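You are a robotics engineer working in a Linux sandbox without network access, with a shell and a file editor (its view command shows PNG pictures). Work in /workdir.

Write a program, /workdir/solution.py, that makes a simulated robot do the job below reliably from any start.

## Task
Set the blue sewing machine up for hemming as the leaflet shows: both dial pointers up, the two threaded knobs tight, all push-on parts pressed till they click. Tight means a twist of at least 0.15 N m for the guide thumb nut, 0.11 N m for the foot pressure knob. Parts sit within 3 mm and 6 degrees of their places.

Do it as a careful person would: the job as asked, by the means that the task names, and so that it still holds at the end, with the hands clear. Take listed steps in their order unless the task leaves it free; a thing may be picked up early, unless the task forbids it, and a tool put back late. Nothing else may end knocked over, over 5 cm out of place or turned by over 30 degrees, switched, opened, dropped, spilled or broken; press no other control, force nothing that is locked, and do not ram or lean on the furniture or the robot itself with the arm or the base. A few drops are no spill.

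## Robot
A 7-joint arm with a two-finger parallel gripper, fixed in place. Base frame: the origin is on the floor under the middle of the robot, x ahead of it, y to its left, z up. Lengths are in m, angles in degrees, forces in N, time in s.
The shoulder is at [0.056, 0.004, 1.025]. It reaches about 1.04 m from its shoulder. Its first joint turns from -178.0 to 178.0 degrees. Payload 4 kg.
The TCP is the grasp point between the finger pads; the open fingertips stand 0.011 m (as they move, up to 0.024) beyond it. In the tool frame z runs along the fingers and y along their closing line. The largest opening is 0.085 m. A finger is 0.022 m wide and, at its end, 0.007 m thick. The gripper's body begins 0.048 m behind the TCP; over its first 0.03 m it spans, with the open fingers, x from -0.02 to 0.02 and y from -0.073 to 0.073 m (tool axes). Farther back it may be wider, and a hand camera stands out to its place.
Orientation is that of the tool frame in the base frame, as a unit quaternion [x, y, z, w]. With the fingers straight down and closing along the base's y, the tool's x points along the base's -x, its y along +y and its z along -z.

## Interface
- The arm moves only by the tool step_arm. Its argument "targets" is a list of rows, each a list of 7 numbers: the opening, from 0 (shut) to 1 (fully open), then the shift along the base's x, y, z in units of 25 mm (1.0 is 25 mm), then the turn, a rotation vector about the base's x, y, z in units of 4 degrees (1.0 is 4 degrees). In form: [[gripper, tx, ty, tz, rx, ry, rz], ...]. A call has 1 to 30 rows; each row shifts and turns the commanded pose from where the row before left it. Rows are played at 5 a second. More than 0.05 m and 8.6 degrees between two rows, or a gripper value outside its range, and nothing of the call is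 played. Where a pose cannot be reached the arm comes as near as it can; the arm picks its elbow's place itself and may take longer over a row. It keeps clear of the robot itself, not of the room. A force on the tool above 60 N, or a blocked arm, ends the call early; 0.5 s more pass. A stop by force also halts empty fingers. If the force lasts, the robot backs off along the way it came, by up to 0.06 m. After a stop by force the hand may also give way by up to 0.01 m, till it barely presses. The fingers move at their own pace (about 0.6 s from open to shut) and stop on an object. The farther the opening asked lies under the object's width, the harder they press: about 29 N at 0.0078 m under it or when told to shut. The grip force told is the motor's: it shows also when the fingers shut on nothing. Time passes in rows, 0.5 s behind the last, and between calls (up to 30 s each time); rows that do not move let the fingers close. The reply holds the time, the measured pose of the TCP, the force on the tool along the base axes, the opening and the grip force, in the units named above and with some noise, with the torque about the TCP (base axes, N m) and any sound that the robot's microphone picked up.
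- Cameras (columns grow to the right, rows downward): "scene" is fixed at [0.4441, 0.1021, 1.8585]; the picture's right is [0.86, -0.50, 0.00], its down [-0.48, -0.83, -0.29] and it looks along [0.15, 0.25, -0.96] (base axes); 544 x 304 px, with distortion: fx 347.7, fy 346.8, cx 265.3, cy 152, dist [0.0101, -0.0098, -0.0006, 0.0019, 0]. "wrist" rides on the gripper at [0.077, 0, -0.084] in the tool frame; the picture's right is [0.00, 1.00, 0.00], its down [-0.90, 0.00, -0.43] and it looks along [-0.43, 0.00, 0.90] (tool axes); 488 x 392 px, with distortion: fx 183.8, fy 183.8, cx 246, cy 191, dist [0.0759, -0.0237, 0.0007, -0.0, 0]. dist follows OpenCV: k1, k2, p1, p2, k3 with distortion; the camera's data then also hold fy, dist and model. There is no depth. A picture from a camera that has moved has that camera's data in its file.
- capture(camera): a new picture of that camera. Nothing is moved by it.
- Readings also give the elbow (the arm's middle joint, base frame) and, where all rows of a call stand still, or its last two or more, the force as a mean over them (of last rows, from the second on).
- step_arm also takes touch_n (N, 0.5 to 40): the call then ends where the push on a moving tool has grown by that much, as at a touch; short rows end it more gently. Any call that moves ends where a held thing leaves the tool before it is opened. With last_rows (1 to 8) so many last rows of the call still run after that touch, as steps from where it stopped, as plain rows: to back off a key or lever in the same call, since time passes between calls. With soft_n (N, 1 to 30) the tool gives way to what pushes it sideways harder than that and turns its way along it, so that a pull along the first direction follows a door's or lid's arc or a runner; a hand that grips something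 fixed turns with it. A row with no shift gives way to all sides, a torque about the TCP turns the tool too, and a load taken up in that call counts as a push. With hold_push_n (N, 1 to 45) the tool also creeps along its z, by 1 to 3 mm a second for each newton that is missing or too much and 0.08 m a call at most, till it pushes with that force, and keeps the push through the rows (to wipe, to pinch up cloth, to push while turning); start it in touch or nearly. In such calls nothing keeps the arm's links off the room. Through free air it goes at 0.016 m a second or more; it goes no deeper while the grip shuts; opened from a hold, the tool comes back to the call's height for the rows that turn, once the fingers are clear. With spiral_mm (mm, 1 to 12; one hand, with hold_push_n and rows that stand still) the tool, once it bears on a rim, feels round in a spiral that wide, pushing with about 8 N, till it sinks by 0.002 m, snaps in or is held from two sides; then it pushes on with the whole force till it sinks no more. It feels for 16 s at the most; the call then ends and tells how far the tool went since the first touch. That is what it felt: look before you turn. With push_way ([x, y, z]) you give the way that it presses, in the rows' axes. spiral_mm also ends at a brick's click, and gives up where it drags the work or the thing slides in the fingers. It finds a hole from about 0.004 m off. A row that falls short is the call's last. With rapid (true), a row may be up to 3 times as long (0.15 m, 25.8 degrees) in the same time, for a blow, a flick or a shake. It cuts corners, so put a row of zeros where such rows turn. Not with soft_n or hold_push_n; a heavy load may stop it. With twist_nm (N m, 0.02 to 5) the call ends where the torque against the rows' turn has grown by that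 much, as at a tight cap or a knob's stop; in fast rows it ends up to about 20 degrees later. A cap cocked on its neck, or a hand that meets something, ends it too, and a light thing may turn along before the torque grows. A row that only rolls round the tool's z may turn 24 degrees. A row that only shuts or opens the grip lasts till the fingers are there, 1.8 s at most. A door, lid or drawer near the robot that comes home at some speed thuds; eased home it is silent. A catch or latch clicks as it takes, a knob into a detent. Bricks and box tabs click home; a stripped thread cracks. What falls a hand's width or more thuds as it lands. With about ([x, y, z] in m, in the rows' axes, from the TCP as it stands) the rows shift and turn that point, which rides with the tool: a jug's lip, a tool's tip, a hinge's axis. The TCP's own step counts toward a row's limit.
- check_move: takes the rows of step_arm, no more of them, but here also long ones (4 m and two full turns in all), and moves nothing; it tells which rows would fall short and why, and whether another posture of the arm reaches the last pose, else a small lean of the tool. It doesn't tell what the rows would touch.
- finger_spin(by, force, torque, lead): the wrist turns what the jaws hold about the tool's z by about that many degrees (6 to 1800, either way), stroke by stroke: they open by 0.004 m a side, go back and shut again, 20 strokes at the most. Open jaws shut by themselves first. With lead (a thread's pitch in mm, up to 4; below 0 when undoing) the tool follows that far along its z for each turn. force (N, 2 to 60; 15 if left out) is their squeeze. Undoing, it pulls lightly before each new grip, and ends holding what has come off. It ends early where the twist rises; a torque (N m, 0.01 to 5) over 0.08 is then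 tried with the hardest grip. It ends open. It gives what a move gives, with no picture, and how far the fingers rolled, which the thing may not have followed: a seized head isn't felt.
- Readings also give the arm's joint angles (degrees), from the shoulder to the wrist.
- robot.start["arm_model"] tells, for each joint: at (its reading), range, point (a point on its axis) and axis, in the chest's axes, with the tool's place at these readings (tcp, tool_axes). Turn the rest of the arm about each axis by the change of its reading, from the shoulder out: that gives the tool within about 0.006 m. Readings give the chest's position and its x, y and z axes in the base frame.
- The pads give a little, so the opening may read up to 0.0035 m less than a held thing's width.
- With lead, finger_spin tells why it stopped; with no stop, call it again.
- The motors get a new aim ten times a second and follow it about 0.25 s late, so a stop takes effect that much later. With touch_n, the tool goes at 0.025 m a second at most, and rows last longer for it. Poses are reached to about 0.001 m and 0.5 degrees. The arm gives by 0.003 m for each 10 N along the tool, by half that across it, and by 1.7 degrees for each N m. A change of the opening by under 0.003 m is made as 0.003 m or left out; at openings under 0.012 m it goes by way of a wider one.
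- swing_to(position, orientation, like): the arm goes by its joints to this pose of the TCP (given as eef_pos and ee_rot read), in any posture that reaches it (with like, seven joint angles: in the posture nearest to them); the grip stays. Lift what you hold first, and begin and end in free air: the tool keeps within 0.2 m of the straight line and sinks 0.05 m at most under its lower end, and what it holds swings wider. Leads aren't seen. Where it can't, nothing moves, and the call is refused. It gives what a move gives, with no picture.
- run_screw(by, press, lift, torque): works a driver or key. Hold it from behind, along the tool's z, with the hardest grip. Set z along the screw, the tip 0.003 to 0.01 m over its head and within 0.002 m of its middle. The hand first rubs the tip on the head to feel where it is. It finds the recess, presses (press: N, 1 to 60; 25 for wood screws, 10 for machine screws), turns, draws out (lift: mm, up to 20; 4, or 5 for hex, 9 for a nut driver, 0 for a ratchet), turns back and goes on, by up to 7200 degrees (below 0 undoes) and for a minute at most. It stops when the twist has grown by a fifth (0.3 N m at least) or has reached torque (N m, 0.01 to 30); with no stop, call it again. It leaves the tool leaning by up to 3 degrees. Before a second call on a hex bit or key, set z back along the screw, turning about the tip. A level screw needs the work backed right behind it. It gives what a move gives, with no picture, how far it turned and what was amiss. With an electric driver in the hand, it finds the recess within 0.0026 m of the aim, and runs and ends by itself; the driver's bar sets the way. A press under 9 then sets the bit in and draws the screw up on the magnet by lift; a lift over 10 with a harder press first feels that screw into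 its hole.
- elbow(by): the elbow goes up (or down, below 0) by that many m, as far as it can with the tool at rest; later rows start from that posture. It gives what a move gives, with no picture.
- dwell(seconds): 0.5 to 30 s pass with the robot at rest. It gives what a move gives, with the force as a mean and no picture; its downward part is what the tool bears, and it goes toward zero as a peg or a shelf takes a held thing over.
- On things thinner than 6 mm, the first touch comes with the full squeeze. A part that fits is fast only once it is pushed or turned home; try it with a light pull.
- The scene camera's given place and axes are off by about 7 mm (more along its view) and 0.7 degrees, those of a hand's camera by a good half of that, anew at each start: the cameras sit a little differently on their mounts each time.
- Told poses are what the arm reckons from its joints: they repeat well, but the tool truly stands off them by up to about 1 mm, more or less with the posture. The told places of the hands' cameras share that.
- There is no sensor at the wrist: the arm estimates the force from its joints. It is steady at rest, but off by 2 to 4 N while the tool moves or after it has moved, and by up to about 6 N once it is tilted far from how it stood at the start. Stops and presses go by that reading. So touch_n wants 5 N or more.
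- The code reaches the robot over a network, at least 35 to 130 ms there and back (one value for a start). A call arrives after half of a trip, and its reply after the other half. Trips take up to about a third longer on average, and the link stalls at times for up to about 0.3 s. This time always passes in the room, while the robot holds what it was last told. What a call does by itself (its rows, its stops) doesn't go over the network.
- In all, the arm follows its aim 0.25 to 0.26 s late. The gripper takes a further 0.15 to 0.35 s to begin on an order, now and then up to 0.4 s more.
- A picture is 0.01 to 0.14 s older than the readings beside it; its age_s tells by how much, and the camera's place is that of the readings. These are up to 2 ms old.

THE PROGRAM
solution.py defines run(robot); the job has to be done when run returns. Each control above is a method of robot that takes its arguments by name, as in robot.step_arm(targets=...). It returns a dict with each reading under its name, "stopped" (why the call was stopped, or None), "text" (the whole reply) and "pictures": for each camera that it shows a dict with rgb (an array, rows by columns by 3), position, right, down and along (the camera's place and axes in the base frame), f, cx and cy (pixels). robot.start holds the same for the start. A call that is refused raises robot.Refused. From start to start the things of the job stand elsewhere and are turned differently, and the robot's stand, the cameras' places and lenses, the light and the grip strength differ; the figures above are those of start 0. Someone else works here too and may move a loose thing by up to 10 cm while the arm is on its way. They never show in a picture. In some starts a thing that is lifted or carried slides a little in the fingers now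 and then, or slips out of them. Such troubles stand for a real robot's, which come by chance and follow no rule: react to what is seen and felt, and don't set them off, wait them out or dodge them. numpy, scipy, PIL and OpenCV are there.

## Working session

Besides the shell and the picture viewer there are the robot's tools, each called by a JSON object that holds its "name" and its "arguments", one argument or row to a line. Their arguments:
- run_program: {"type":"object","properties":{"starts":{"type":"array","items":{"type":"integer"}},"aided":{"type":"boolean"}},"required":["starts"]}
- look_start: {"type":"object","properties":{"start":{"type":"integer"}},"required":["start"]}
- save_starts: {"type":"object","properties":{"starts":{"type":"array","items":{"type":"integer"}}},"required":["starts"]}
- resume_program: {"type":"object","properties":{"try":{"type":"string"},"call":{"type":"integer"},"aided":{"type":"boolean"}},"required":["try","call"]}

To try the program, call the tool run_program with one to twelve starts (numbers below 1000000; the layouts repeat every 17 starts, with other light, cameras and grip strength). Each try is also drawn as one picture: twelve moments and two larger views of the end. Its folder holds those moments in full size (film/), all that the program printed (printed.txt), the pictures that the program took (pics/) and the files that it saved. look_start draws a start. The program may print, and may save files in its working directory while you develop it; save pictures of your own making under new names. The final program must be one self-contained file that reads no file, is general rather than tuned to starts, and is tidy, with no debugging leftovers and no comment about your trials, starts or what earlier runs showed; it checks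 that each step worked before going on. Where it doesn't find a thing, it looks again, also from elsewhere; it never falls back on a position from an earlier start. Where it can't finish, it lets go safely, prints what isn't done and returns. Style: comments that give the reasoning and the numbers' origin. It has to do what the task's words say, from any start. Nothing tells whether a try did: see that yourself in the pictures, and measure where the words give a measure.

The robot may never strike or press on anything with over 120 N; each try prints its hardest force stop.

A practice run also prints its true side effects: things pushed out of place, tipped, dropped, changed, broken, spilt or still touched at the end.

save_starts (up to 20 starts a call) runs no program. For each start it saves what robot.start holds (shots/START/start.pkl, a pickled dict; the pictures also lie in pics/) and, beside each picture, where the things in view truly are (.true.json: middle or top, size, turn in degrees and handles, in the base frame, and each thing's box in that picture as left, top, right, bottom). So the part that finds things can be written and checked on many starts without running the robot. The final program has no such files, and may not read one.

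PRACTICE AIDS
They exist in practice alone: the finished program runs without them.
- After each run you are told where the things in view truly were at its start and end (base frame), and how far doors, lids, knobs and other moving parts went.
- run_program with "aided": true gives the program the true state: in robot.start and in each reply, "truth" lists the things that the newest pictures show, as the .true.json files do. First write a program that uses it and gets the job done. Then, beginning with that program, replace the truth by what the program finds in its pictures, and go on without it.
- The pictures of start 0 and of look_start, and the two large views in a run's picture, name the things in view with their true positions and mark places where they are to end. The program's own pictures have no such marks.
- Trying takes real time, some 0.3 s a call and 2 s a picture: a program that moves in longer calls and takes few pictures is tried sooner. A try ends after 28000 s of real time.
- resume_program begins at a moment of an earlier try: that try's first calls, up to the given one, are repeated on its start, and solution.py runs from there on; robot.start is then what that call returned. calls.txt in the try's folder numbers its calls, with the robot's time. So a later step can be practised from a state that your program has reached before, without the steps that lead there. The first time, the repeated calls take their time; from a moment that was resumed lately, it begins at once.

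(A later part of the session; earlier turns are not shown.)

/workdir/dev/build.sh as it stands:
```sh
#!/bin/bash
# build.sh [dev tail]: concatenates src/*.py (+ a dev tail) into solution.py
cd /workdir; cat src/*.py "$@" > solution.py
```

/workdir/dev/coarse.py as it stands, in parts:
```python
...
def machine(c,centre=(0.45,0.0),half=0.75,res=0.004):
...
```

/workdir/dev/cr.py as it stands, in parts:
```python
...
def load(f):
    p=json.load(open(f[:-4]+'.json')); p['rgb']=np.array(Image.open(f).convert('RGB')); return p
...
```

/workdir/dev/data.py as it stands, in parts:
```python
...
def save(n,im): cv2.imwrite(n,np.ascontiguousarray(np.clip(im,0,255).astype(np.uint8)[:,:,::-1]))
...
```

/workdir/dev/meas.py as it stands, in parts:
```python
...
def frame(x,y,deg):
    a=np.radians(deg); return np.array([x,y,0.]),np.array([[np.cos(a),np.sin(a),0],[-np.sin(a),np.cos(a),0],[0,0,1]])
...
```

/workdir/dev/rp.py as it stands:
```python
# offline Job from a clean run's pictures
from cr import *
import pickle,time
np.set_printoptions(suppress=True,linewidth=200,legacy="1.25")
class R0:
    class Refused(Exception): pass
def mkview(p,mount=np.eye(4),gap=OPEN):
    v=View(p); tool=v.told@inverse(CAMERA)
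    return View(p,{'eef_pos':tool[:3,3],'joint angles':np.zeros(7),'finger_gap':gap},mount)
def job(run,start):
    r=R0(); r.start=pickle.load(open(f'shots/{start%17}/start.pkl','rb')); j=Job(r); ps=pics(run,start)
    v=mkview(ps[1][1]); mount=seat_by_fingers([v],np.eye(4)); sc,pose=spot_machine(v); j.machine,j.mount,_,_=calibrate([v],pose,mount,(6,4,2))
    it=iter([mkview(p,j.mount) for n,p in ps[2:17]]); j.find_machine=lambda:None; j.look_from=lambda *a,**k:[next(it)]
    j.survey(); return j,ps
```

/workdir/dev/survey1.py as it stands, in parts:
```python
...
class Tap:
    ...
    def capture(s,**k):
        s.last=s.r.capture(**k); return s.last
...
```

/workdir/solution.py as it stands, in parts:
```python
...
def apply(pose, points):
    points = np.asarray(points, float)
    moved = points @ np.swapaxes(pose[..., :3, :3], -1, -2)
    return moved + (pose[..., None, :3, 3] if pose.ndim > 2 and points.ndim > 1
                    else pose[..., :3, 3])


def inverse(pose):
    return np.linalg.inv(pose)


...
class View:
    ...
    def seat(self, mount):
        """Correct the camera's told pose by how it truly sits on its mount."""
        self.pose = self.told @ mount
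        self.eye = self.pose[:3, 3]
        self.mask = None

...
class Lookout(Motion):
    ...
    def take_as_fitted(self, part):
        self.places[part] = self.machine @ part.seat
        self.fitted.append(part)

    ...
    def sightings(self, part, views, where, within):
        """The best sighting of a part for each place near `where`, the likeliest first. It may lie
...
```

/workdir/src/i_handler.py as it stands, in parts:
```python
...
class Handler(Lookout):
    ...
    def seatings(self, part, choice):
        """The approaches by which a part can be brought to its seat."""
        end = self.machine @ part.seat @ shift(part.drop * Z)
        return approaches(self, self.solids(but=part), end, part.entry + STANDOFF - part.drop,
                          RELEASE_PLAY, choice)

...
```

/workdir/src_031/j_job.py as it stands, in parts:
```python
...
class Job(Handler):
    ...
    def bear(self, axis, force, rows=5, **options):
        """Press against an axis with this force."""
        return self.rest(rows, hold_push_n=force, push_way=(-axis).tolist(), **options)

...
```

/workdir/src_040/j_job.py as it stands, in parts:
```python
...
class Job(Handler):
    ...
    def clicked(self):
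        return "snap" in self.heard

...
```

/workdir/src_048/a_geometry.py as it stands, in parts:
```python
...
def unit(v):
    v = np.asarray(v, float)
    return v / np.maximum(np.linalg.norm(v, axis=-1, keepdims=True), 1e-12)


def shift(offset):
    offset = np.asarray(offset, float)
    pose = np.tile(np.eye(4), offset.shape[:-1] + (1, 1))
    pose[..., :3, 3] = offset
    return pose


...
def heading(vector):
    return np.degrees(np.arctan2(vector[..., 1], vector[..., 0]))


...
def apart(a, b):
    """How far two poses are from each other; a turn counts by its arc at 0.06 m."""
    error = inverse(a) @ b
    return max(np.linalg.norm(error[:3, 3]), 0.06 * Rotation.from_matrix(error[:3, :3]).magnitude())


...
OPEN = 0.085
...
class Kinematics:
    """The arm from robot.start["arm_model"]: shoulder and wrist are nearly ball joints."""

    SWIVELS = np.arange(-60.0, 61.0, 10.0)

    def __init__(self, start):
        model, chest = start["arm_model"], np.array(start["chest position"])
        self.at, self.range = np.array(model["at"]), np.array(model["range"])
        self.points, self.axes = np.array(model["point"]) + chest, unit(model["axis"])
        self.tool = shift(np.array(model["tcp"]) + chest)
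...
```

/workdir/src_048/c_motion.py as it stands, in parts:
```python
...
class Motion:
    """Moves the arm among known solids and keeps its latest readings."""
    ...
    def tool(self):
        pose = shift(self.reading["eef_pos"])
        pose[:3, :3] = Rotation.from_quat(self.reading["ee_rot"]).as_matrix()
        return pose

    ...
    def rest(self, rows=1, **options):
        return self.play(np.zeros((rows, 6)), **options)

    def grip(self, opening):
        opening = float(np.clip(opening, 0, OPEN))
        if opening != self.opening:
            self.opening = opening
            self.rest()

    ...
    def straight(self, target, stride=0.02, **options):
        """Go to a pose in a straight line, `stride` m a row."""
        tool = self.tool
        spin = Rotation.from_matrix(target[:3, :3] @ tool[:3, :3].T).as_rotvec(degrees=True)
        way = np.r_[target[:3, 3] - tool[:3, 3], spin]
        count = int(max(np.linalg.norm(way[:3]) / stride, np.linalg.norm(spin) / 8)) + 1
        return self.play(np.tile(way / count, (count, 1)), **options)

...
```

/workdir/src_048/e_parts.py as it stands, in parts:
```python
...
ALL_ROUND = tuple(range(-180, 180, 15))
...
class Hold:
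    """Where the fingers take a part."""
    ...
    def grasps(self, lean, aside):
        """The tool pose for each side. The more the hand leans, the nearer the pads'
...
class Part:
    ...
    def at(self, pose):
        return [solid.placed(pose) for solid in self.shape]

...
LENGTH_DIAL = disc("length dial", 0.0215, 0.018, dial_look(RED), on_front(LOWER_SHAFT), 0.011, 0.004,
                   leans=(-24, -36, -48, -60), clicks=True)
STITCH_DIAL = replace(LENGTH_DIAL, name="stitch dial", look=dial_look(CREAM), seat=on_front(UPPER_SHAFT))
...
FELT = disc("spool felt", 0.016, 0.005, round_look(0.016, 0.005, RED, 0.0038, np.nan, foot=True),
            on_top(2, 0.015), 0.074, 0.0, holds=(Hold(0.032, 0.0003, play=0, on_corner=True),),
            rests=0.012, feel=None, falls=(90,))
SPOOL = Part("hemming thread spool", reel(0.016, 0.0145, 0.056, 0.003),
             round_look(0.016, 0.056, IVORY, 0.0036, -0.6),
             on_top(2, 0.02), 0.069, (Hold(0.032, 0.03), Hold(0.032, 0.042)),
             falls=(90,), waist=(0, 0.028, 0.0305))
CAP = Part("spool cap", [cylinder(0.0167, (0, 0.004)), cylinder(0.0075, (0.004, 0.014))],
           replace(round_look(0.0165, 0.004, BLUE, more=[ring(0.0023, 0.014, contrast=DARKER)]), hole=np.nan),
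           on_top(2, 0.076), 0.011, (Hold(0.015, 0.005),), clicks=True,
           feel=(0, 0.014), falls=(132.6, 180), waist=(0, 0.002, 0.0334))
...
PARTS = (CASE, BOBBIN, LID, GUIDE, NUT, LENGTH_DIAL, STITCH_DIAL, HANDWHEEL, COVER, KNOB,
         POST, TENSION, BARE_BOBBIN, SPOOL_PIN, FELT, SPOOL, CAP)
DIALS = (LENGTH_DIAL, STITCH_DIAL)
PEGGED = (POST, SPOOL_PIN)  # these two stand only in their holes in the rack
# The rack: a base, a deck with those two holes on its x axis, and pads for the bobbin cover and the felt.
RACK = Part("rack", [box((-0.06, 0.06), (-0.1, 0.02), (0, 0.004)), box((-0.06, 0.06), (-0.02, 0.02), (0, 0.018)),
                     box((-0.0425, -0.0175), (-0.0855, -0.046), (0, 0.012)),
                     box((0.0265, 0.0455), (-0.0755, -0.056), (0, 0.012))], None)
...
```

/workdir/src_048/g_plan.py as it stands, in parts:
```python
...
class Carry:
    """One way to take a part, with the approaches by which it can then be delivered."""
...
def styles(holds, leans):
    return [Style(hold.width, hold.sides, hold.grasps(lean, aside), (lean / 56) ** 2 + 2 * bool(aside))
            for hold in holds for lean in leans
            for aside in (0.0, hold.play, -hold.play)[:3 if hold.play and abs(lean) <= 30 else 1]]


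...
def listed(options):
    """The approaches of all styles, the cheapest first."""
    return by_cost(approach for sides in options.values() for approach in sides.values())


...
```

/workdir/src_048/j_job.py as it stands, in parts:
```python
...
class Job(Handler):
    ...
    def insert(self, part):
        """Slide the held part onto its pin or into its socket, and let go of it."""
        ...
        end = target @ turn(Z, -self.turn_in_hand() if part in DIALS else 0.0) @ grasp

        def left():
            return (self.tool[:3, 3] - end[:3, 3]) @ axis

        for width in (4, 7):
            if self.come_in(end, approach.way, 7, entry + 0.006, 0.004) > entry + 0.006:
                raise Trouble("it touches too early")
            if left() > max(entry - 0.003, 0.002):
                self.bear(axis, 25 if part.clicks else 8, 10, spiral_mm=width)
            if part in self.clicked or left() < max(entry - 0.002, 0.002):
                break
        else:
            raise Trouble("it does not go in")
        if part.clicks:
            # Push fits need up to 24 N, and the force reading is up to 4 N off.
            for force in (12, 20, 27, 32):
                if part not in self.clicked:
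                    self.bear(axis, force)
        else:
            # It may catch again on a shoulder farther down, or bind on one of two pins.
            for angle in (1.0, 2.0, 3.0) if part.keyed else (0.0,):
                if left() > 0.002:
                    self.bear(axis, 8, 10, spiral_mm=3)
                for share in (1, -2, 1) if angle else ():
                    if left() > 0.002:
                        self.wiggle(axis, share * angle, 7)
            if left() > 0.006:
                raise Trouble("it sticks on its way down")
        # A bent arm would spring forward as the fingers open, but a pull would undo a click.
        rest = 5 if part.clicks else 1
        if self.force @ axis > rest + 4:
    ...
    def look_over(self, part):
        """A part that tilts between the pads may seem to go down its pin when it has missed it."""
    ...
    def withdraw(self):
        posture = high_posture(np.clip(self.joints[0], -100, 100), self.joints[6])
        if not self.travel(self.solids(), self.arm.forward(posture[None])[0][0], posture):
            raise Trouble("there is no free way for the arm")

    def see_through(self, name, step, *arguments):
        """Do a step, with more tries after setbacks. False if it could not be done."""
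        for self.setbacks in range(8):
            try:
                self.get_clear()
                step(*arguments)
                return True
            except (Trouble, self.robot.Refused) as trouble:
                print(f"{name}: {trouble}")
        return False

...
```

{"name": "resume_program", "arguments": {
  "try": "048_start1013",
  "call": 1035
}}

```text
start 1013: the program ran to its end; ended at 1850 s after 7 calls; force stops 0; side effects: none; picture: runs/049_start1013/film.png
truly, at the start (base frame, m): bobbin case middle [0.088, 0.564, 0.747], turned 23.0 degrees; wound bobbin middle [0.23, 0.834, 0.746], turned -99.0 degrees; hem guide middle [0.058, 0.742, 0.748], turned -74.0 degrees; top cover middle [0.264, 0.419, 0.746], turned -27.0 degrees; spool felt middle [0.199, 0.603, 0.754], turned -28.0 degrees; hemming thread spool middle [0.508, 0.606, 0.768], turned 4.0 degrees; bare steel bobbin middle [0.593, 0.442, 0.746], turned 121.0 degrees; bobbin cover middle [0.141, 0.634, 0.758], turned -28.0 degrees; guide thumb nut middle [0.125, 0.515, 0.745], turned -48.0 degrees; stitch dial middle [0.527, 0.388, 0.751], turned 138.0 degrees; length dial middle [0.44, 0.209, 0.749], turned -92.0 degrees; small handwheel middle [0.629, 0.378, 0.751], turned -67.0 degrees; foot pressure knob middle [0.424, 0.321, 0.749], turned -126.0 degrees; thread guide post middle [0.167, 0.694, 0.766], turned -28.0 degrees; tension wheel middle [0.601, 0.543, 0.747], turned -64.0 degrees; spool pin middle [0.229, 0.661, 0.791], turned -28.0 degrees
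truly, at the end (base frame, m): hem guide middle [0.335, 0.519, 0.803], turned -45.0 degrees; top cover middle [0.443, 0.526, 0.951], turned -45.0 degrees; hemming thread spool middle [0.459, 0.51, 0.993], turned -49.0 degrees; bare steel bobbin middle [0.506, 0.463, 0.964], turned -29.0 degrees; bobbin cover middle [0.287, 0.57, 0.797], turned -45.0 degrees; guide thumb nut middle [0.337, 0.518, 0.803], turned -13.0 degrees; stitch dial middle [0.458, 0.434, 0.906], turned -45.0 degrees; length dial middle [0.458, 0.434, 0.838], turned -45.0 degrees; small handwheel middle [0.53, 0.434, 0.906], turned -135.0 degrees; foot pressure knob middle [0.34, 0.624, 0.954], turned 84.0 degrees; thread guide post middle [0.378, 0.59, 0.966], turned -149.0 degrees; tension wheel middle [0.412, 0.557, 0.965], turned -140.0 degrees; spool pin middle [0.46, 0.51, 0.99], turned 12.0 degrees; spool cap middle [0.639, 0.492, 0.747], turned -152.0 degrees; leaflet middle [0.618, 0.844, 1.043], turned -45.0 degrees
0, -160.0] / chest position: [-0.0, -0.0001, 1.0246] / chest axes: [[1.0, 0.0, 0.0], [0.0, 1.0, 0.0], [0.0, 0.0, 1.0]] / stopped in row 8: the force on the tool changed by as much as was asked; the commanded pose now lies on the row's line, as far along as the tool got
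spiral [0.4595 0.5064 1.0186] F [1.8, -5.4, 9.0] gap 0.0312 z [ 0.0583  0.2033 -0.9774] y [ 0.9616 -0.2746  0.0002] |  force: [0.05, -2.64, 7.33] / torque: [0.33, 0.18, 0.07] / finger_gap: 0.0312 / finger_force: 34.1 / joint angles: [47.7, 40.3, -3.5, 54.3, -2.8, 74.2, 24.5] / elbow: [0.2472, 0.197, 1.3461] / joints allow a turn about the tool's z of: [220.0, -170.0] / the tool went since the first touch: [0.0, 0.0003, -0.0016] / chest position: [-0.0001, -0.0003, 1.0246] / chest axes: [[1.0, 0.0, 0.0001], [0.0, 1.0, 0.0003], [-0.0001, -0.0003, 1.0]]
ease [0.4586 0.5065 1.0188] F [3.1, -3.9, 1.6] gap 0.0312 z [ 0.0552  0.1969 -0.9789] y [ 0.9635 -0.2677  0.0005] | ee_rot: [0.792, 0.602, 0.082, -0.062] / wrist_force: [3.1, -3.9, 1.6] / mean force: [2.9, -3.46, 3.35] / torque: [0.47, 0.11, 0.03] / finger_gap: 0.0312 / finger_force: 34.3 / joint angles: [47.8, 40.7, -3.5, 53.5, -2.6, 75.2, 24.7] / elbow: [0.2479, 0.199, 1.344] / joints allow a turn about the tool's z of: [220.0, -170.0] / chest position: [-0.0, -0.0002, 1.0246] / chest axes: [[1.0, 0.0, 0.0], [0.0, 1.0, 0.0001], [0.0, -0.0001, 1.0]]
open [0.4567 0.5082 1.0184] F [1.9, -1.6, 1.3] gap 0.0424 z [ 0.0481  0.2049 -0.9776] y [ 0.9663 -0.2573 -0.0063] | .0184] / ee_rot: [0.789, 0.606, 0.082, -0.067] / wrist_force: [1.9, -1.6, 1.3] / mean force: [2.44, -2.4, 1.41] / torque: [0.5, 0.26, 0.09] / finger_gap: 0.0424 / finger_force: 0.1 / joint angles: [47.6, 40.6, -3.9, 53.8, -3.0, 74.8, 25.3] / elbow: [0.2482, 0.1981, 1.3448] / joints allow a turn about the tool's z of: [220.0, -170.0] / chest position: [-0.0, -0.0001, 1.0246] / chest axes: [[1.0, 0.0, 0.0], [0.0, 1.0, 0.0], [0.0, 0.0, 1.0]]
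up [0.4569 0.5085 1.0974] F [2.6, -1.4, 0.4] gap 0.0424 z [ 0.0481  0.2049 -0.9776] y [ 0.9663 -0.2573 -0.0063] | 50.4 / eef_pos: [0.4569, 0.5085, 1.0974] / ee_rot: [0.789, 0.606, 0.082, -0.067] / wrist_force: [2.6, -1.4, 0.4] / torque: [0.34, 0.55, 0.04] / finger_gap: 0.0424 / finger_force: 0.1 / joint angles: [48.0, 41.5, -3.8, 37.6, -2.8, 90.1, 24.1] / elbow: [0.25, 0.2028, 1.3401] / joints allow a turn about the tool's z of: [210.0, -160.0] / chest position: [-0.0, -0.0001, 1.0246] / chest axes: [[1.0, 0.0, 0.0], [0.0, 1.0, 0.0], [0.0, 0.0, 1.0]]
```

```bash
cd /workdir; cut -c1-700 runs/049_start1013/printed.txt; cat runs/049_start1013/calls.txt | tail -12; ls runs/049_start1013/pics | tail; python3 - <<'E'
from PIL import Image
import glob,os
fs=sorted(glob.glob('runs/049_start1013/pics/*_wrist.png'),key=lambda f:int(os.path.basename(f).split('_')[0]))[-3:]
fs+=['runs/048_start1013/pics/1108_wrist.png']
W=Image.new('RGB',(800*2,640*2))
for i,f in enumerate(fs): W.paste(Image.open(f).crop((120,130,370,330)).resize((800,640),Image.BICUBIC),(800*(i%2),640*(i//2)))
W.save('v/a.png')
E
```

```text
start [0.46   0.5066 1.0764] F [0.4, -2.1, 1.6] gap 0.0319 z [ 0.052   0.2003 -0.9783] y [ 0.9658 -0.2593 -0.0018] |  / finger_force: 33.8 / joint angles: [48.2, 40.8, -2.3, 42.7, -3.7, 85.6, 25.0] / elbow: [0.2468, 0.2009, 1.3429] / joints allow a turn about the tool's z of: [210.0, -160.0] / chest position: [-0.0, -0.0001, 1.0246] / chest axes: [[1.0, 0.0, 0.0], [0.0, 1.0, 0.0], [0.0, 0.0, 1.0]] / stopped in row 8: the force on the tool changed by as much as was asked; the commanded pose now lies on the row's line, as far along as the tool got
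spiral [0.4595 0.5064 1.0186] F [1.8, -5.4, 9.0] gap 0.0312 z [ 0.0583  0.2033 -0.9774] y [ 0.9616 -0.2746  0.0002] |  force: [0.05, -2.64, 7.33] / torque: [0.33, 0.18, 0.07] / finger_gap: 0.0312 / finger_force: 34.1 / joint angles: [47.7, 40.3, -3.5, 54.3, -2.8, 74.2, 24.5] / elbow: [0.2472, 0.197, 1.3461] / joints allow a turn about the tool's z of: [220.0, -170.0] / the tool went since the first touch: [0.0, 0.0003, -0.0016] / chest position: [-0.0001, -0.0003, 1.0246] / chest axes: [[1.0, 0.0, 0.0001], [0.0, 1.0, 0.0003], [-0.0001, -0.0003, 1.0]]
ease [0.4586 0.5065 1.0188] F [3.1, -3.9, 1.6] gap 0.0312 z [ 0.0552  0.1969 -0.9789] y [ 0.9635 -0.2677  0.0005] | ee_rot: [0.792, 0.602, 0.082, -0.062] / wrist_force: [3.1, -3.9, 1.6] / mean force: [2.9, -3.46, 3.35] / torque: [0.47, 0.11, 0.03] / finger_gap: 0.0312 / finger_force: 34.3 / joint angles: [47.8, 40.7, -3.5, 53.5, -2.6, 75.2, 24.7] / elbow: [0.2479, 0.199, 1.344] / joints allow a turn about the tool's z of: [220.0, -170.0] / chest position: [-0.0, -0.0002, 1.0246] / chest axes: [[1.0, 0.0, 0.0], [0.0, 1.0, 0.0001], [0.0, -0.0001, 1.0]]
open [0.4567 0.5082 1.0184] F [1.9, -1.6, 1.3] gap 0.0424 z [ 0.0481  0.2049 -0.9776] y [ 0.9663 -0.2573 -0.0063] | .0184] / ee_rot: [0.789, 0.606, 0.082, -0.067] / wrist_force: [1.9, -1.6, 1.3] / mean force: [2.44, -2.4, 1.41] / torque: [0.5, 0.26, 0.09] / finger_gap: 0.0424 / finger_force: 0.1 / joint angles: [47.6, 40.6, -3.9, 53.8, -3.0, 74.8, 25.3] / elbow: [0.2482, 0.1981, 1.3448] / joints allow a turn about the tool's z of: [220.0, -170.0] / chest position: [-0.0, -0.0001, 1.0246] / chest axes: [[1.0, 0.0, 0.0], [0.0, 1.0, 0.0], [0.0, 0.0, 1.0]]
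up [0.4569 0.5085 1.0974] F [2.6, -1.4, 0.4] gap 0.0424 z [ 0.0481  0.2049 -0.9776] y [ 0.9663 -0.2573 -0.0063] | 50.4 / eef_pos: [0.4569, 0.5085, 1.0974] / ee_rot: [0.789, 0.606, 0.082, -0.067] / wrist_force: [2.6, -1.4, 0.4] / torque: [0.34, 0.55, 0.04] / finger_gap: 0.0424 / finger_force: 0.1 / joint angles: [48.0, 41.5, -3.8, 37.6, -2.8, 90.1, 24.1] / elbow: [0.25, 0.2028, 1.3401] / joints allow a turn about the tool's z of: [210.0, -160.0] / chest position: [-0.0, -0.0001, 1.0246] / chest axes: [[1.0, 0.0, 0.0], [0.0, 1.0, 0.0], [0.0, 0.0, 1.0]]
1031 1821.0 s step_arm
1032 1821.8 s step_arm
1033 1823.0 s step_arm
1034 1823.8 s step_arm
1035 1825.9 s step_arm
1036 1826.0 s capture
1037 1846.5 s step_arm
1038 1846.6 s capture
1039 1847.9 s step_arm
1040 1848.9 s step_arm
1041 1850.4 s step_arm
1042 1850.5 s capture
1104_wrist.json
1104_wrist.png
1106_wrist.json
1106_wrist.png
1110_wrist.json
1110_wrist.png
```

View /workdir/v/a.png

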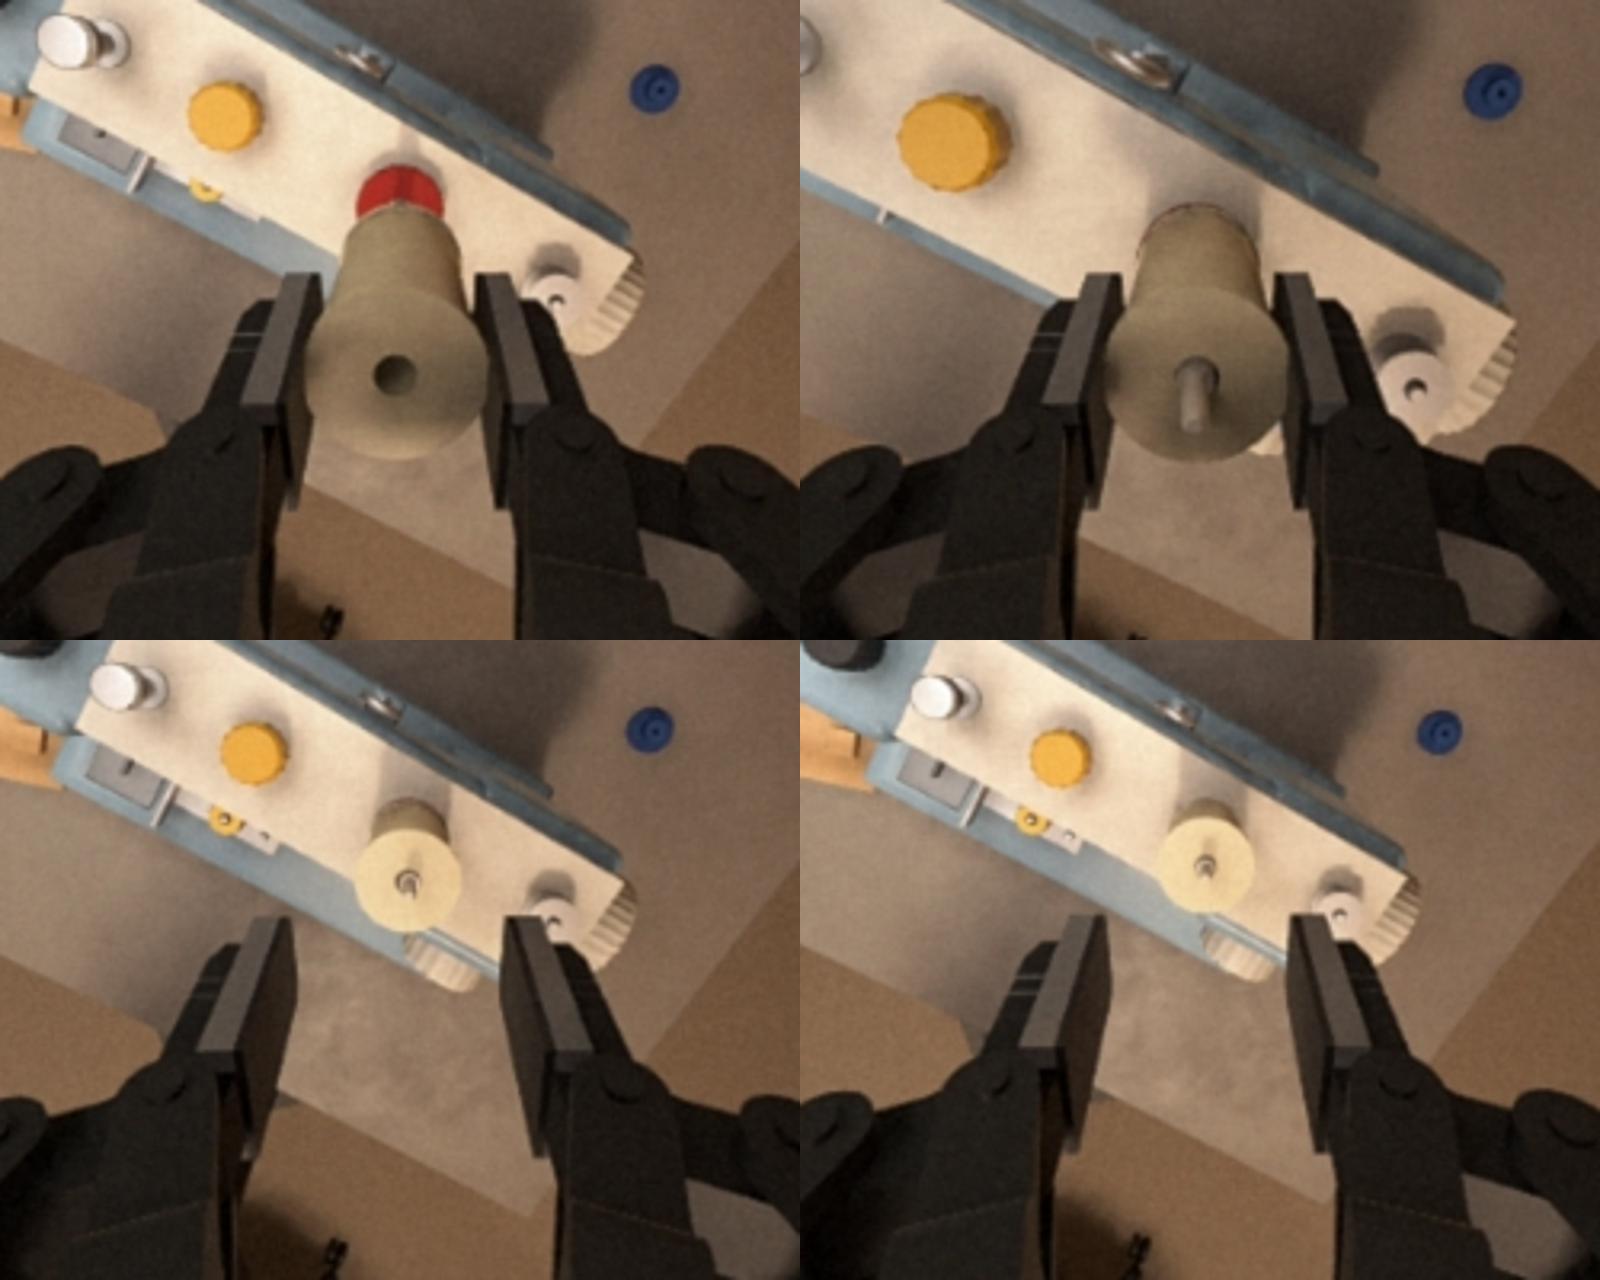

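```bash
cd /workdir && cat > dev/xsp.py <<'E'


def run(robot):
    np.set_printoptions(suppress=True, precision=4, linewidth=200)
    j = Motion.__new__(Motion)
    j.robot, j.reading, j.opening = robot, robot.start, 0.0
    def show(tag):
        r = j.reading
        extra = [l for l in r["text"].split("\n") if not re.match(r"(time_s|eef_pos|ee_rot|wrist_force|mean force|torque|finger_|joint|elbow|chest)", l)]
        print(tag, r.get("time_s"), np.array(r["eef_pos"]), "F", r["wrist_force"], "gap", r["finger_gap"], extra)
    down = dict(push_way=[0, 0, -1])
    show("start")
    j.rest(10, hold_push_n=8, spiral_mm=3, **down); show("spiral")
    j.rest(4, hold_push_n=1, **down); show("ease")
    j.grip(0.042); show("open")
    j.straight(shift(0.08 * Z) @ j.tool); show("up")
    robot.capture(camera="wrist")
    j.grip(0.0)
    hold = Hold(0.0, 0.087 + 0.002, (heading(j.tool[:3, 1]) ,), 0.0, on_corner=True)
    best = min((shift([0.4605, 0.5088, 0.947]) @ g for lean in (0, -12) for g in replace(hold, sides=ALL_ROUND).grasps(lean, 0.0)), key=lambda t: apart(t, j.tool))
    j.straight(shift(0.03 * Z) @ best); show("over")
    j.straight(shift(-0.007 * Z) @ best, 0.004, touch_n=7); show("touch"); print("height", j.tool[2, 3] - best[2, 3] + 0.002)
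    for f in (14, 24, 32):
        j.rest(5, hold_push_n=f, **down); show(f"press {f}")
        if "snap" in j.reading["text"]:
            break
    j.straight(shift(0.05 * Z) @ j.tool); j.grip(OPEN)
    robot.capture(camera="wrist")
E
dev/build.sh dev/xsp.py
```

```text
(no output)
```

{"name": "resume_program", "arguments": {
  "try": "048_start1013",
  "call": 1035
}}

```text
start 1013: the program ran to its end; ended at 1863 s after 14 calls; force stops 0; side effects: none; picture: runs/050_start1013/film.png
truly, at the start (base frame, m): bobbin case middle [0.088, 0.564, 0.747], turned 23.0 degrees; wound bobbin middle [0.23, 0.834, 0.746], turned -99.0 degrees; hem guide middle [0.058, 0.742, 0.748], turned -74.0 degrees; top cover middle [0.264, 0.419, 0.746], turned -27.0 degrees; spool felt middle [0.199, 0.603, 0.754], turned -28.0 degrees; hemming thread spool middle [0.508, 0.606, 0.768], turned 4.0 degrees; bare steel bobbin middle [0.593, 0.442, 0.746], turned 121.0 degrees; bobbin cover middle [0.141, 0.634, 0.758], turned -28.0 degrees; guide thumb nut middle [0.125, 0.515, 0.745], turned -48.0 degrees; stitch dial middle [0.527, 0.388, 0.751], turned 138.0 degrees; length dial middle [0.44, 0.209, 0.749], turned -92.0 degrees; small handwheel middle [0.629, 0.378, 0.751], turned -67.0 degrees; foot pressure knob middle [0.424, 0.321, 0.749], turned -126.0 degrees; thread guide post middle [0.167, 0.694, 0.766], turned -28.0 degrees; tension wheel middle [0.601, 0.543, 0.747], turned -64.0 degrees; spool pin middle [0.229, 0.661, 0.791], turned -28.0 degrees
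truly, at the end (base frame, m): hem guide middle [0.335, 0.519, 0.803], turned -45.0 degrees; top cover middle [0.443, 0.526, 0.951], turned -45.0 degrees; hemming thread spool middle [0.46, 0.511, 0.993], turned -56.0 degrees; bare steel bobbin middle [0.506, 0.463, 0.964], turned -29.0 degrees; bobbin cover middle [0.287, 0.57, 0.797], turned -45.0 degrees; guide thumb nut middle [0.337, 0.518, 0.803], turned -13.0 degrees; stitch dial middle [0.458, 0.434, 0.906], turned -45.0 degrees; small handwheel middle [0.53, 0.434, 0.906], turned -135.0 degrees; foot pressure knob middle [0.34, 0.624, 0.954], turned 84.0 degrees; thread guide post middle [0.378, 0.59, 0.966], turned -149.0 degrees; tension wheel middle [0.412, 0.557, 0.965], turned -140.0 degrees; spool pin middle [0.46, 0.511, 0.991], turned 5.0 degrees; spool cap middle [0.639, 0.492, 0.747], turned -152.0 degrees; leaflet middle [0.618, 0.844, 1.043], turned -45.0 degrees
start 1825.9 [0.46   0.5066 1.0764] F [0.4, -2.1, 1.6] gap 0.0319 ["stopped in row 8: the force on the tool changed by as much as was asked; the commanded pose now lies on the row's line, as far along as the tool got"]
spiral 1846.5 [0.4594 0.5093 1.0196] F [-1.7, -8.1, 8.9] gap 0.0319 ['the tool went since the first touch: [0.0002, 0.0033, -0.0007]']
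ease 1847.8 [0.4596 0.5094 1.0196] F [1.2, -4.7, 0.1] gap 0.0319 []
open 1848.8 [0.4591 0.5104 1.0194] F [0.4, -1.9, 1.1] gap 0.0415 []
up 1850.3 [0.4591 0.5102 1.0988] F [2.4, -2.7, -0.1] gap 0.0415 []
over 1853.3 [0.459  0.5149 1.0924] F [3.2, -2.3, 0.6] gap 0.0 []
touch 1855.8 [0.4597 0.5138 1.058 ] F [1.1, -2.5, 4.2] gap 0.0 []
height -0.002042423123299832
press 14 1857.4 [0.4598 0.5136 1.0576] F [1.1, -2.8, 14.2] gap 0.0 []
press 24 1858.9 [0.4599 0.5137 1.0575] F [-0.3, -3.7, 24.1] gap 0.0 []
press 32 1860.5 [0.4597 0.5139 1.0573] F [-0.3, -3.9, 31.5] gap 0.0 []
```

```bash
cd /workdir && python3 - <<'E'
import sys
sys.path.insert(0,'dev')
def sub(f,a,b):
    s=open(f).read(); assert s.count(a)==1,(f,a,s.count(a)); open(f,'w').write(s.replace(a,b))
f='src/j_job.py'
sub(f,'''            return (self.tool[:3, 3] - end[:3, 3]) @ axis

        for width''','''            return (self.tool[:3, 3] - end[:3, 3]) @ axis

        def caught(depth):
            """Whether it is held up more than this far before its seat. On the spool pin it first gets
            a straight push: a spiral that began only at the bottom would work the pin askew."""
            if part in ON_SPOOL_PIN and left() > depth:
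                self.bear(axis, 8)
                return left() > max(depth, 0.006)
            return left() > depth

        for width''')
sub(f,'''            if left() > max(entry - 0.003, 0.002):
                self.bear(axis, 25''','''            if caught(max(entry - 0.003, 0.002)):
                self.bear(axis, 25''')
sub(f,'''                if left() > 0.002:
                    self.bear(axis, 8, 10, spiral_mm=3)''','''                if caught(0.002):
                    self.bear(axis, 8, 10, spiral_mm=3)''')
sub('src/e_parts.py','''DIALS = (LENGTH_DIAL, STITCH_DIAL)
''','''DIALS = (LENGTH_DIAL, STITCH_DIAL)
ON_SPOOL_PIN = (FELT, SPOOL, CAP)
''')
E
cat src/f_tfinder.py | sed -n 95,149p
cat > dev/xsp.py <<'E'


def run(robot):
    np.set_printoptions(suppress=True, precision=4, linewidth=200)
    j = Motion.__new__(Motion)
    j.robot, j.reading, j.opening = robot, robot.start, 0.0
    def show(tag):
        r = j.reading
        extra = [l for l in r["text"].split("\n") if not re.match(r"(time_s|eef_pos|ee_rot|wrist_force|mean force|torque|finger_|joint|elbow|chest)", l)]
        print(tag, r.get("time_s"), np.array(r["eef_pos"]), "F", r["wrist_force"], "gap", r["finger_gap"], extra)
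    down = dict(push_way=[0, 0, -1])
    j.rest(5, hold_push_n=8, **down); show("push")
    j.rest(4, hold_push_n=1, **down); show("ease")
    j.grip(0.042); show("open")
    j.straight(shift(0.09 * Z) @ j.tool); show("up")
    robot.capture(camera="wrist")
E
dev/build.sh; cp solution.py /tmp/clean_solution.py
cat > /tmp/rep.py <<'E'
import sys; sys.path.insert(0,'dev'); sys.path.insert(0,'.')
from rp import *
import solution as S
j,ps=job('048',1013)
for p in PARTS[:-2]: j.take_as_fitted(p)
j.places.pop(SPOOL,None)
d=dict(ps)
old=S.silhouette
def sil(solids,eye):
    e=old(solids,eye)
    if not len(e): print('EMPTY',eye,[ (s.frame[:3,3],s.half) for s in solids][:1])
    return e
S.silhouette=sil
views=[mkview(d[n],j.mount) for n in (1361,1368,1373,1378)]
where=np.mean([v.eye for v in views],0)
print(apply(inverse(j.machine),np.array([v.eye for v in views])))
for s in j.sightings(SPOOL,views,where,0.03)[:3]: print(s.score,apply(inverse(j.machine),s.middle),s.part is SPOOL)
pickle.dump((j.machine,j.mount),open('/tmp/m1013.pkl','wb'))
print(j.machine@SPOOL.seat)
E
export OMP_NUM_THREADS=1 OPENBLAS_NUM_THREADS=1; timeout 200 python3 /tmp/rep.py 2>&1 | tail -20; dev/build.sh dev/xsp.py
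```

```text
                     for pose in self.candidates(part, foot, count)]
        return sorted(sightings, key=lambda sighting: -sighting.score)


def strangeness(part, pose, views, solids, table):
    """How unlike the part's colours those at this pose are, in squared spreads."""
    look, costs, holes = part.look, [], []
    points = apply(pose, np.vstack([look.top * Z, look.face]))
    # The face may be in shadow or in a glare, where the picture's channels run into their limit.
    usual, spread = np.array(look.colour)
    gains = np.arange(-1.5, 2.01, 0.1)
    full = table + usual + gains[:, None] * Z
    expected = shades(np.clip(np.exp(full @ inverse(SHADES).T) - 6, 0, 253))
    left = np.linalg.norm(expected[:, :2], axis=1) / np.linalg.norm(full[:, :2], axis=1)
    tolerance = np.maximum(np.minimum(left, 1)[:, None] * spread * [1, 1, 0], [0.05, 0.03, 0.1])
    for view in views:
        seen, rgb = view.sees(points, solids), view.sample(view.project(points))
        if seen.mean() > 0.25:
            face = shades(np.median(rgb[1:][seen[1:]], 0))
            misses = (face - expected) / tolerance
            costs.append(min(30, ((misses ** 2).sum(1) + (gains / spread[2]) ** 2).min()))
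            holes += [shades(rgb[0])[2] - face[2]] * int(seen[0])
    hole = np.nan_to_num(max(np.median(holes), -0.7) - look.hole) if holes else 0.0
    return np.mean(costs or 30) + (hole / 0.22) ** 2


def judge(part, pose, views, solids, table, leaning=False):
    """Lay a part's outline on the views, and score outline and colours together.
    A part that may be `leaning` on something is free to rise and tilt as well."""
    views = [view for view in views if angle_between(view.eye - pose[:3, 3], pose[:3, 2]) < 58]
    views = sorted(views, key=lambda view: np.linalg.norm(view.eye - pose[:3, 3]))
    solids = [solid for solid in solids if solid.distance(pose[:3, 3]) < 0.25]
    views = [view for view in views if view.sees(apply(pose, part.look.face[::3]), solids).mean() > 0.25]
    if strangeness(part, pose, views, solids, table) > 25:
        return Sighting(part, pose, 0.0)
    moves = freedom(0.004, 0.004, 0.006 * leaning, 0.15 * leaning, 0.15 * leaning, 0.1 * part.keyed)
    for reaches in ((7, 5), (4, 2.5), (2.5, 1.5)) if leaning else ((2.5, 1.5),):
        pose, share = align(views[:4], part.outline, pose, moves, solids + part.at(pose), reaches)
    return Sighting(part, pose, share * np.exp(-strangeness(part, pose, views, solids, table) / 16))


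def assign(sightings):
    """Give each part the sighting that suits all of them best: no two parts in one place."""
    parts = list(dict.fromkeys(sighting.part for sighting in sightings))
    spots, chosen = [], {}
    for sighting in sorted(sightings, key=lambda sighting: -sighting.score):
        near = [np.linalg.norm(sighting.pose[:2, 3] - spot) < 0.012 for spot in spots] + [True]
        if near.index(True) == len(spots):
            spots.append(sighting.pose[:2, 3])
        chosen.setdefault((parts.index(sighting.part), near.index(True)), sighting)
    worth = np.zeros((len(parts), len(spots)))
    for pair, sighting in chosen.items():
        worth[pair] = np.log(max(sighting.score / CONVINCING, 1))
    return {chosen[pair].part: chosen[pair].pose
            for pair in zip(*linear_sum_assignment(worth, maximize=True)) if worth[pair] > 0}
[[-0.16428988 -0.0636719   0.23369311]
 [-0.16478318  0.01493653  0.35395153]
 [-0.06581844  0.01411162  0.35315167]
 [-0.06443027 -0.06425933  0.23348502]]
0.16438123881335848 [-0.1371524  -0.03837024  0.07017893] False
0.14431873601860895 [-0.12219122 -0.02421654  0.07017893] False
0.12664337632705738 [-0.1034977   0.00080981  0.22017893] False
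[[ 0.70651458  0.70769849  0.          0.45925765]
 [-0.70769849  0.70651458  0.          0.50888042]
 [ 0.          0.          1.          0.9628615 ]
 [ 0.          0.          0.          1.        ]]
```

{"name": "resume_program", "arguments": {
  "try": "048_start1013",
  "call": 1035
}}

```text
start 1013: the program ran to its end; ended at 1831 s after 5 calls; force stops 0; side effects: none; picture: runs/051_start1013/film.png
truly, at the start (base frame, m): bobbin case middle [0.088, 0.564, 0.747], turned 23.0 degrees; wound bobbin middle [0.23, 0.834, 0.746], turned -99.0 degrees; hem guide middle [0.058, 0.742, 0.748], turned -74.0 degrees; top cover middle [0.264, 0.419, 0.746], turned -27.0 degrees; spool felt middle [0.199, 0.603, 0.754], turned -28.0 degrees; hemming thread spool middle [0.508, 0.606, 0.768], turned 4.0 degrees; bare steel bobbin middle [0.593, 0.442, 0.746], turned 121.0 degrees; bobbin cover middle [0.141, 0.634, 0.758], turned -28.0 degrees; guide thumb nut middle [0.125, 0.515, 0.745], turned -48.0 degrees; stitch dial middle [0.527, 0.388, 0.751], turned 138.0 degrees; length dial middle [0.44, 0.209, 0.749], turned -92.0 degrees; small handwheel middle [0.629, 0.378, 0.751], turned -67.0 degrees; foot pressure knob middle [0.424, 0.321, 0.749], turned -126.0 degrees; thread guide post middle [0.167, 0.694, 0.766], turned -28.0 degrees; tension wheel middle [0.601, 0.543, 0.747], turned -64.0 degrees; spool pin middle [0.229, 0.661, 0.791], turned -28.0 degrees
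truly, at the end (base frame, m): hem guide middle [0.335, 0.519, 0.803], turned -45.0 degrees; top cover middle [0.443, 0.526, 0.951], turned -45.0 degrees; hemming thread spool middle [0.459, 0.51, 0.993], turned -56.0 degrees; bare steel bobbin middle [0.506, 0.463, 0.964], turned -29.0 degrees; bobbin cover middle [0.287, 0.57, 0.797], turned -45.0 degrees; guide thumb nut middle [0.337, 0.518, 0.803], turned -13.0 degrees; stitch dial middle [0.458, 0.434, 0.906], turned -45.0 degrees; small handwheel middle [0.53, 0.434, 0.906], turned -135.0 degrees; foot pressure knob middle [0.34, 0.624, 0.954], turned 84.0 degrees; thread guide post middle [0.378, 0.59, 0.966], turned -149.0 degrees; tension wheel middle [0.412, 0.557, 0.965], turned -140.0 degrees; spool pin middle [0.46, 0.51, 0.99], turned 2.0 degrees; spool cap middle [0.639, 0.492, 0.747], turned -152.0 degrees; leaflet middle [0.618, 0.844, 1.043], turned -45.0 degrees
push 1827.5 [0.4599 0.5065 1.0668] F [0.7, -2.5, 0.1] gap 0.0319 []
ease 1828.8 [0.4599 0.5063 1.0658] F [-0.2, -1.5, 0.8] gap 0.0319 []
open 1829.8 [0.4599 0.5064 1.0659] F [-0.2, -1.6, 1.0] gap 0.0415 []
up 1831.3 [0.4594 0.5059 1.156 ] F [2.1, -1.6, 0.0] gap 0.0415 []
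```

```bash
cd /workdir && python3 - <<'E'
def sub(f,a,b):
    s=open(f).read(); assert s.count(a)==1,(f,a,s.count(a)); open(f,'w').write(s.replace(a,b))
f='src/j_job.py'
sub(f,'''            """Whether it is held up more than this far before its seat. On the spool pin it first gets
            a straight push: a spiral that began only at the bottom would work the pin askew."""
            if part in ON_SPOOL_PIN and left() > depth:
                self.bear(axis, 8)
                return left() > max(depth, 0.006)
            return left() > depth
''','''            """Whether it is held up more than this far before its seat. On the spool pin it is pushed
            straight while it sinks: a spiral that began only at the bottom would work the pin askew."""
            while part in ON_SPOOL_PIN and left() > depth:
                before = left()
                self.bear(axis, 8)  # a free part sinks by about 10 mm in this time
                if before - left() < 0.003:
                    return left() > max(depth, 0.006)
            return left() > depth
''')
sub(f,'''            except (Trouble, self.robot.Refused) as trouble:
''','''            except (Trouble, ValueError, self.robot.Refused) as trouble:  # a fit to a poor view may fail
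''')
E
dev/build.sh
cat > /tmp/rep.py <<'E'
import sys,base64; sys.path.insert(0,'dev'); sys.path.insert(0,'.')
from rp import *
j,ps=job('048',1013)
st=pickle.load(open('shots/10/start.pkl','rb')); st={k:v for k,v in st.items() if k!='pictures'}
blob=base64.b64encode(pickle.dumps((j.machine.tolist(),j.mount.tolist(),j.table.tolist(),j.places[CAP].tolist(),j.places[RACK].tolist(),st['arm_model']))).decode()
open('dev/xsp.py','w').write('''

import pickle, base64
def run(robot):
    np.set_printoptions(suppress=True, precision=4, linewidth=200)
    machine, mount, table, cap, rack, model = pickle.loads(base64.b64decode("%s"))
    robot.start.setdefault("arm_model", model)
    class Dev(Job):
        def bear(self, axis, force, rows=5, **o):
            r = super().bear(axis, force, rows, **o)
            print("bear", force, o, self.reading.get("time_s"), self.tool[:3, 3], self.force, [p.name for p in self.clicked][-1:], CAP in self.clicked)
            return r
    j = Dev(robot)
    j.machine, j.mount, j.table = np.array(machine), np.array(mount), np.array(table)
    j.places = {CAP: np.array(cap), RACK: np.array(rack)}
    for p in PARTS[:-2]:
        j.take_as_fitted(p)
        if p.clicks:
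            j.clicked.add(p)
    j.opening = 0.0
    seat = j.machine @ SPOOL.seat
    end = shift(-0.0575 * Z) @ j.tool
    ap = j.seatings(SPOOL, styles(SPOOL.holds[:1], SPOOL.leans))
    ap = replace(listed(ap)[0], tool=end)
    j.held, j.carry = SPOOL, Carry(0.032, inverse(seat) @ end, ap, [ap])
    j.load = SPOOL.at(inverse(j.carry.grasp))
    j.go_before = lambda options: options[0]
    def come_in(target, way, *a):
        j.inside = (target, way)
        return (j.tool[:3, 3] - target[:3, 3]) @ unit(way)
    j.come_in = come_in
    j.insert(SPOOL)
    del j.go_before, j.come_in
    j.look_over(SPOOL)
    print("spool shows")
    print(j.see_through("cap", j.fit, CAP))
    j.withdraw()
''' % blob)
E
export OMP_NUM_THREADS=1 OPENBLAS_NUM_THREADS=1; timeout 200 python3 /tmp/rep.py 2>&1 | tail -20; dev/build.sh dev/xsp.py; grep -n "class Kinematics" -A22 src/a_geometry.py | head -40
```

```text
192:class Kinematics:
193-    """The arm from robot.start["arm_model"]: shoulder and wrist are nearly ball joints."""
194-
195-    SWIVELS = np.arange(-60.0, 61.0, 10.0)
196-
197-    def __init__(self, start):
198-        model, chest = start["arm_model"], np.array(start["chest position"])
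199-        self.at, self.range = np.array(model["at"]), np.array(model["range"])
200-        self.points, self.axes = np.array(model["point"]) + chest, unit(model["axis"])
201-        self.tool = shift(np.array(model["tcp"]) + chest)
202-        self.tool[:3, :3] = Rotation.from_matrix(np.array(model["tool_axes"]).T).as_matrix()
203-        self.shoulder = np.array([*self.points[0, :2], self.points[1, 2]])
204-        chain = [self.points[1], self.points[3], self.points[5], self.tool[:3, 3]]
205-        self.upper, self.fore, self.hand = np.linalg.norm(np.diff(chain, axis=0), axis=1)
206-
207-    def forward(self, q):
208-        """Tool poses, joint points and joint axes for postures (n x 7)."""
209-        pose = np.tile(np.eye(4), (len(q), 1, 1))
210-        points, axes = [], []
211-        for joint, (point, axis) in enumerate(zip(self.points, self.axes)):
212-            points.append(apply(pose, point))
213-            axes.append(pose[:, :3, :3] @ axis)
214-            pose = pose @ shift(point) @ turn(axis, q[:, joint] - self.at[joint]) @ shift(-point)
```

{"name": "resume_program", "arguments": {
  "try": "048_start1013",
  "call": 1035
}}

```text
start 1013: the program ran to its end; ended at 1883 s after 36 calls; force stops 0; side effects: none; picture: runs/052_start1013/film.png
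truly, at the start (base frame, m): bobbin case middle [0.088, 0.564, 0.747], turned 23.0 degrees; wound bobbin middle [0.23, 0.834, 0.746], turned -99.0 degrees; hem guide middle [0.058, 0.742, 0.748], turned -74.0 degrees; top cover middle [0.264, 0.419, 0.746], turned -27.0 degrees; spool felt middle [0.199, 0.603, 0.754], turned -28.0 degrees; hemming thread spool middle [0.508, 0.606, 0.768], turned 4.0 degrees; bare steel bobbin middle [0.593, 0.442, 0.746], turned 121.0 degrees; bobbin cover middle [0.141, 0.634, 0.758], turned -28.0 degrees; guide thumb nut middle [0.125, 0.515, 0.745], turned -48.0 degrees; stitch dial middle [0.527, 0.388, 0.751], turned 138.0 degrees; length dial middle [0.44, 0.209, 0.749], turned -92.0 degrees; small handwheel middle [0.629, 0.378, 0.751], turned -67.0 degrees; foot pressure knob middle [0.424, 0.321, 0.749], turned -126.0 degrees; thread guide post middle [0.167, 0.694, 0.766], turned -28.0 degrees; tension wheel middle [0.601, 0.543, 0.747], turned -64.0 degrees; spool pin middle [0.229, 0.661, 0.791], turned -28.0 degrees
truly, at the end (base frame, m): hem guide middle [0.335, 0.519, 0.803], turned -45.0 degrees; top cover middle [0.443, 0.526, 0.951], turned -45.0 degrees; spool felt middle [0.46, 0.51, 0.963], turned 17.0 degrees; hemming thread spool middle [0.46, 0.51, 0.993], turned -58.0 degrees; bare steel bobbin middle [0.506, 0.463, 0.964], turned -29.0 degrees; bobbin cover middle [0.287, 0.57, 0.797], turned -45.0 degrees; guide thumb nut middle [0.337, 0.518, 0.803], turned -13.0 degrees; stitch dial middle [0.458, 0.434, 0.906], turned -45.0 degrees; length dial middle [0.458, 0.434, 0.838], turned -45.0 degrees; small handwheel middle [0.53, 0.434, 0.906], turned -135.0 degrees; foot pressure knob middle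 [0.34, 0.624, 0.954], turned 84.0 degrees; thread guide post middle [0.378, 0.59, 0.966], turned -149.0 degrees; tension wheel middle [0.412, 0.557, 0.965], turned -140.0 degrees; spool cap middle [0.459, 0.511, 1.029], turned 163.0 degrees
bear 8 {} 1828.6 [0.46   0.5066 1.0679] [ 0.9 -1.3  2.3] ['spool pin'] False
bear 8 {} 1830.2 [0.46   0.5064 1.0593] [ 0.6 -2.1  2.2] ['spool pin'] False
bear 8 {} 1831.7 [0.4597 0.5064 1.0486] [ 1.2 -2.7 -0.3] ['spool pin'] False
bear 8 {} 1833.2 [0.4596 0.5062 1.034 ] [ 0.6 -2.8  2.1] ['spool pin'] False
bear 8 {} 1834.8 [0.4594 0.5058 1.0257] [ 0.2 -2.5  1.2] ['spool pin'] False
bear 8 {} 1836.3 [0.4593 0.5058 1.0202] [ 0.2 -3.7  6. ] ['spool pin'] False
bear 1 {} 1837.7 [0.4595 0.506  1.0204] [ 0.2 -3.   0.6] ['spool pin'] False
spool shows
bear 8 {} 1875.2 [0.4578 0.5088 1.0627] [ 1.8 -1.5  7.2] ['spool pin'] False
bear 25 {'spiral_mm': 4} 1877.9 [0.4587 0.5077 1.0511] [-0.4 -1.9  2.5] ['spool pin'] True
True
```

```bash
cd /workdir; dev/build.sh && python3 -c "import solution; print('ok')" && awk 'length>115 {print FILENAME": "FNR": "length}' solution.py; diff -r src_048 src; cp -r src src_053; tail -3 solution.py
```

```text
ok
diff -r src_048/d_vision.py src/d_vision.py
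150a151,152
>         if not len(points):
>             return np.zeros(0, bool)
diff -r src_048/e_parts.py src/e_parts.py
210a211
> ON_SPOOL_PIN = (FELT, SPOOL, CAP)
diff -r src_048/j_job.py src/j_job.py
36a37,46
>         def caught(depth):
>             """Whether it is held up more than this far before its seat. On the spool pin it is pushed
>             straight while it sinks: a spiral that began only at the bottom would work the pin askew."""
>             while part in ON_SPOOL_PIN and left() > depth:
>                 before = left()
>                 self.bear(axis, 8)  # a free part sinks by about 10 mm in this time
>                 if before - left() < 0.003:
>                     return left() > max(depth, 0.006)
>             return left() > depth
> 
40c50
<             if left() > max(entry - 0.003, 0.002):
---
>             if caught(max(entry - 0.003, 0.002)):
54c64
<                 if left() > 0.002:
---
>                 if caught(0.002):
245c255
<             except (Trouble, self.robot.Refused) as trouble:
---
>             except (Trouble, ValueError, self.robot.Refused) as trouble:  # a fit to a poor view may fail

def run(robot):
    Job(robot).run()
```

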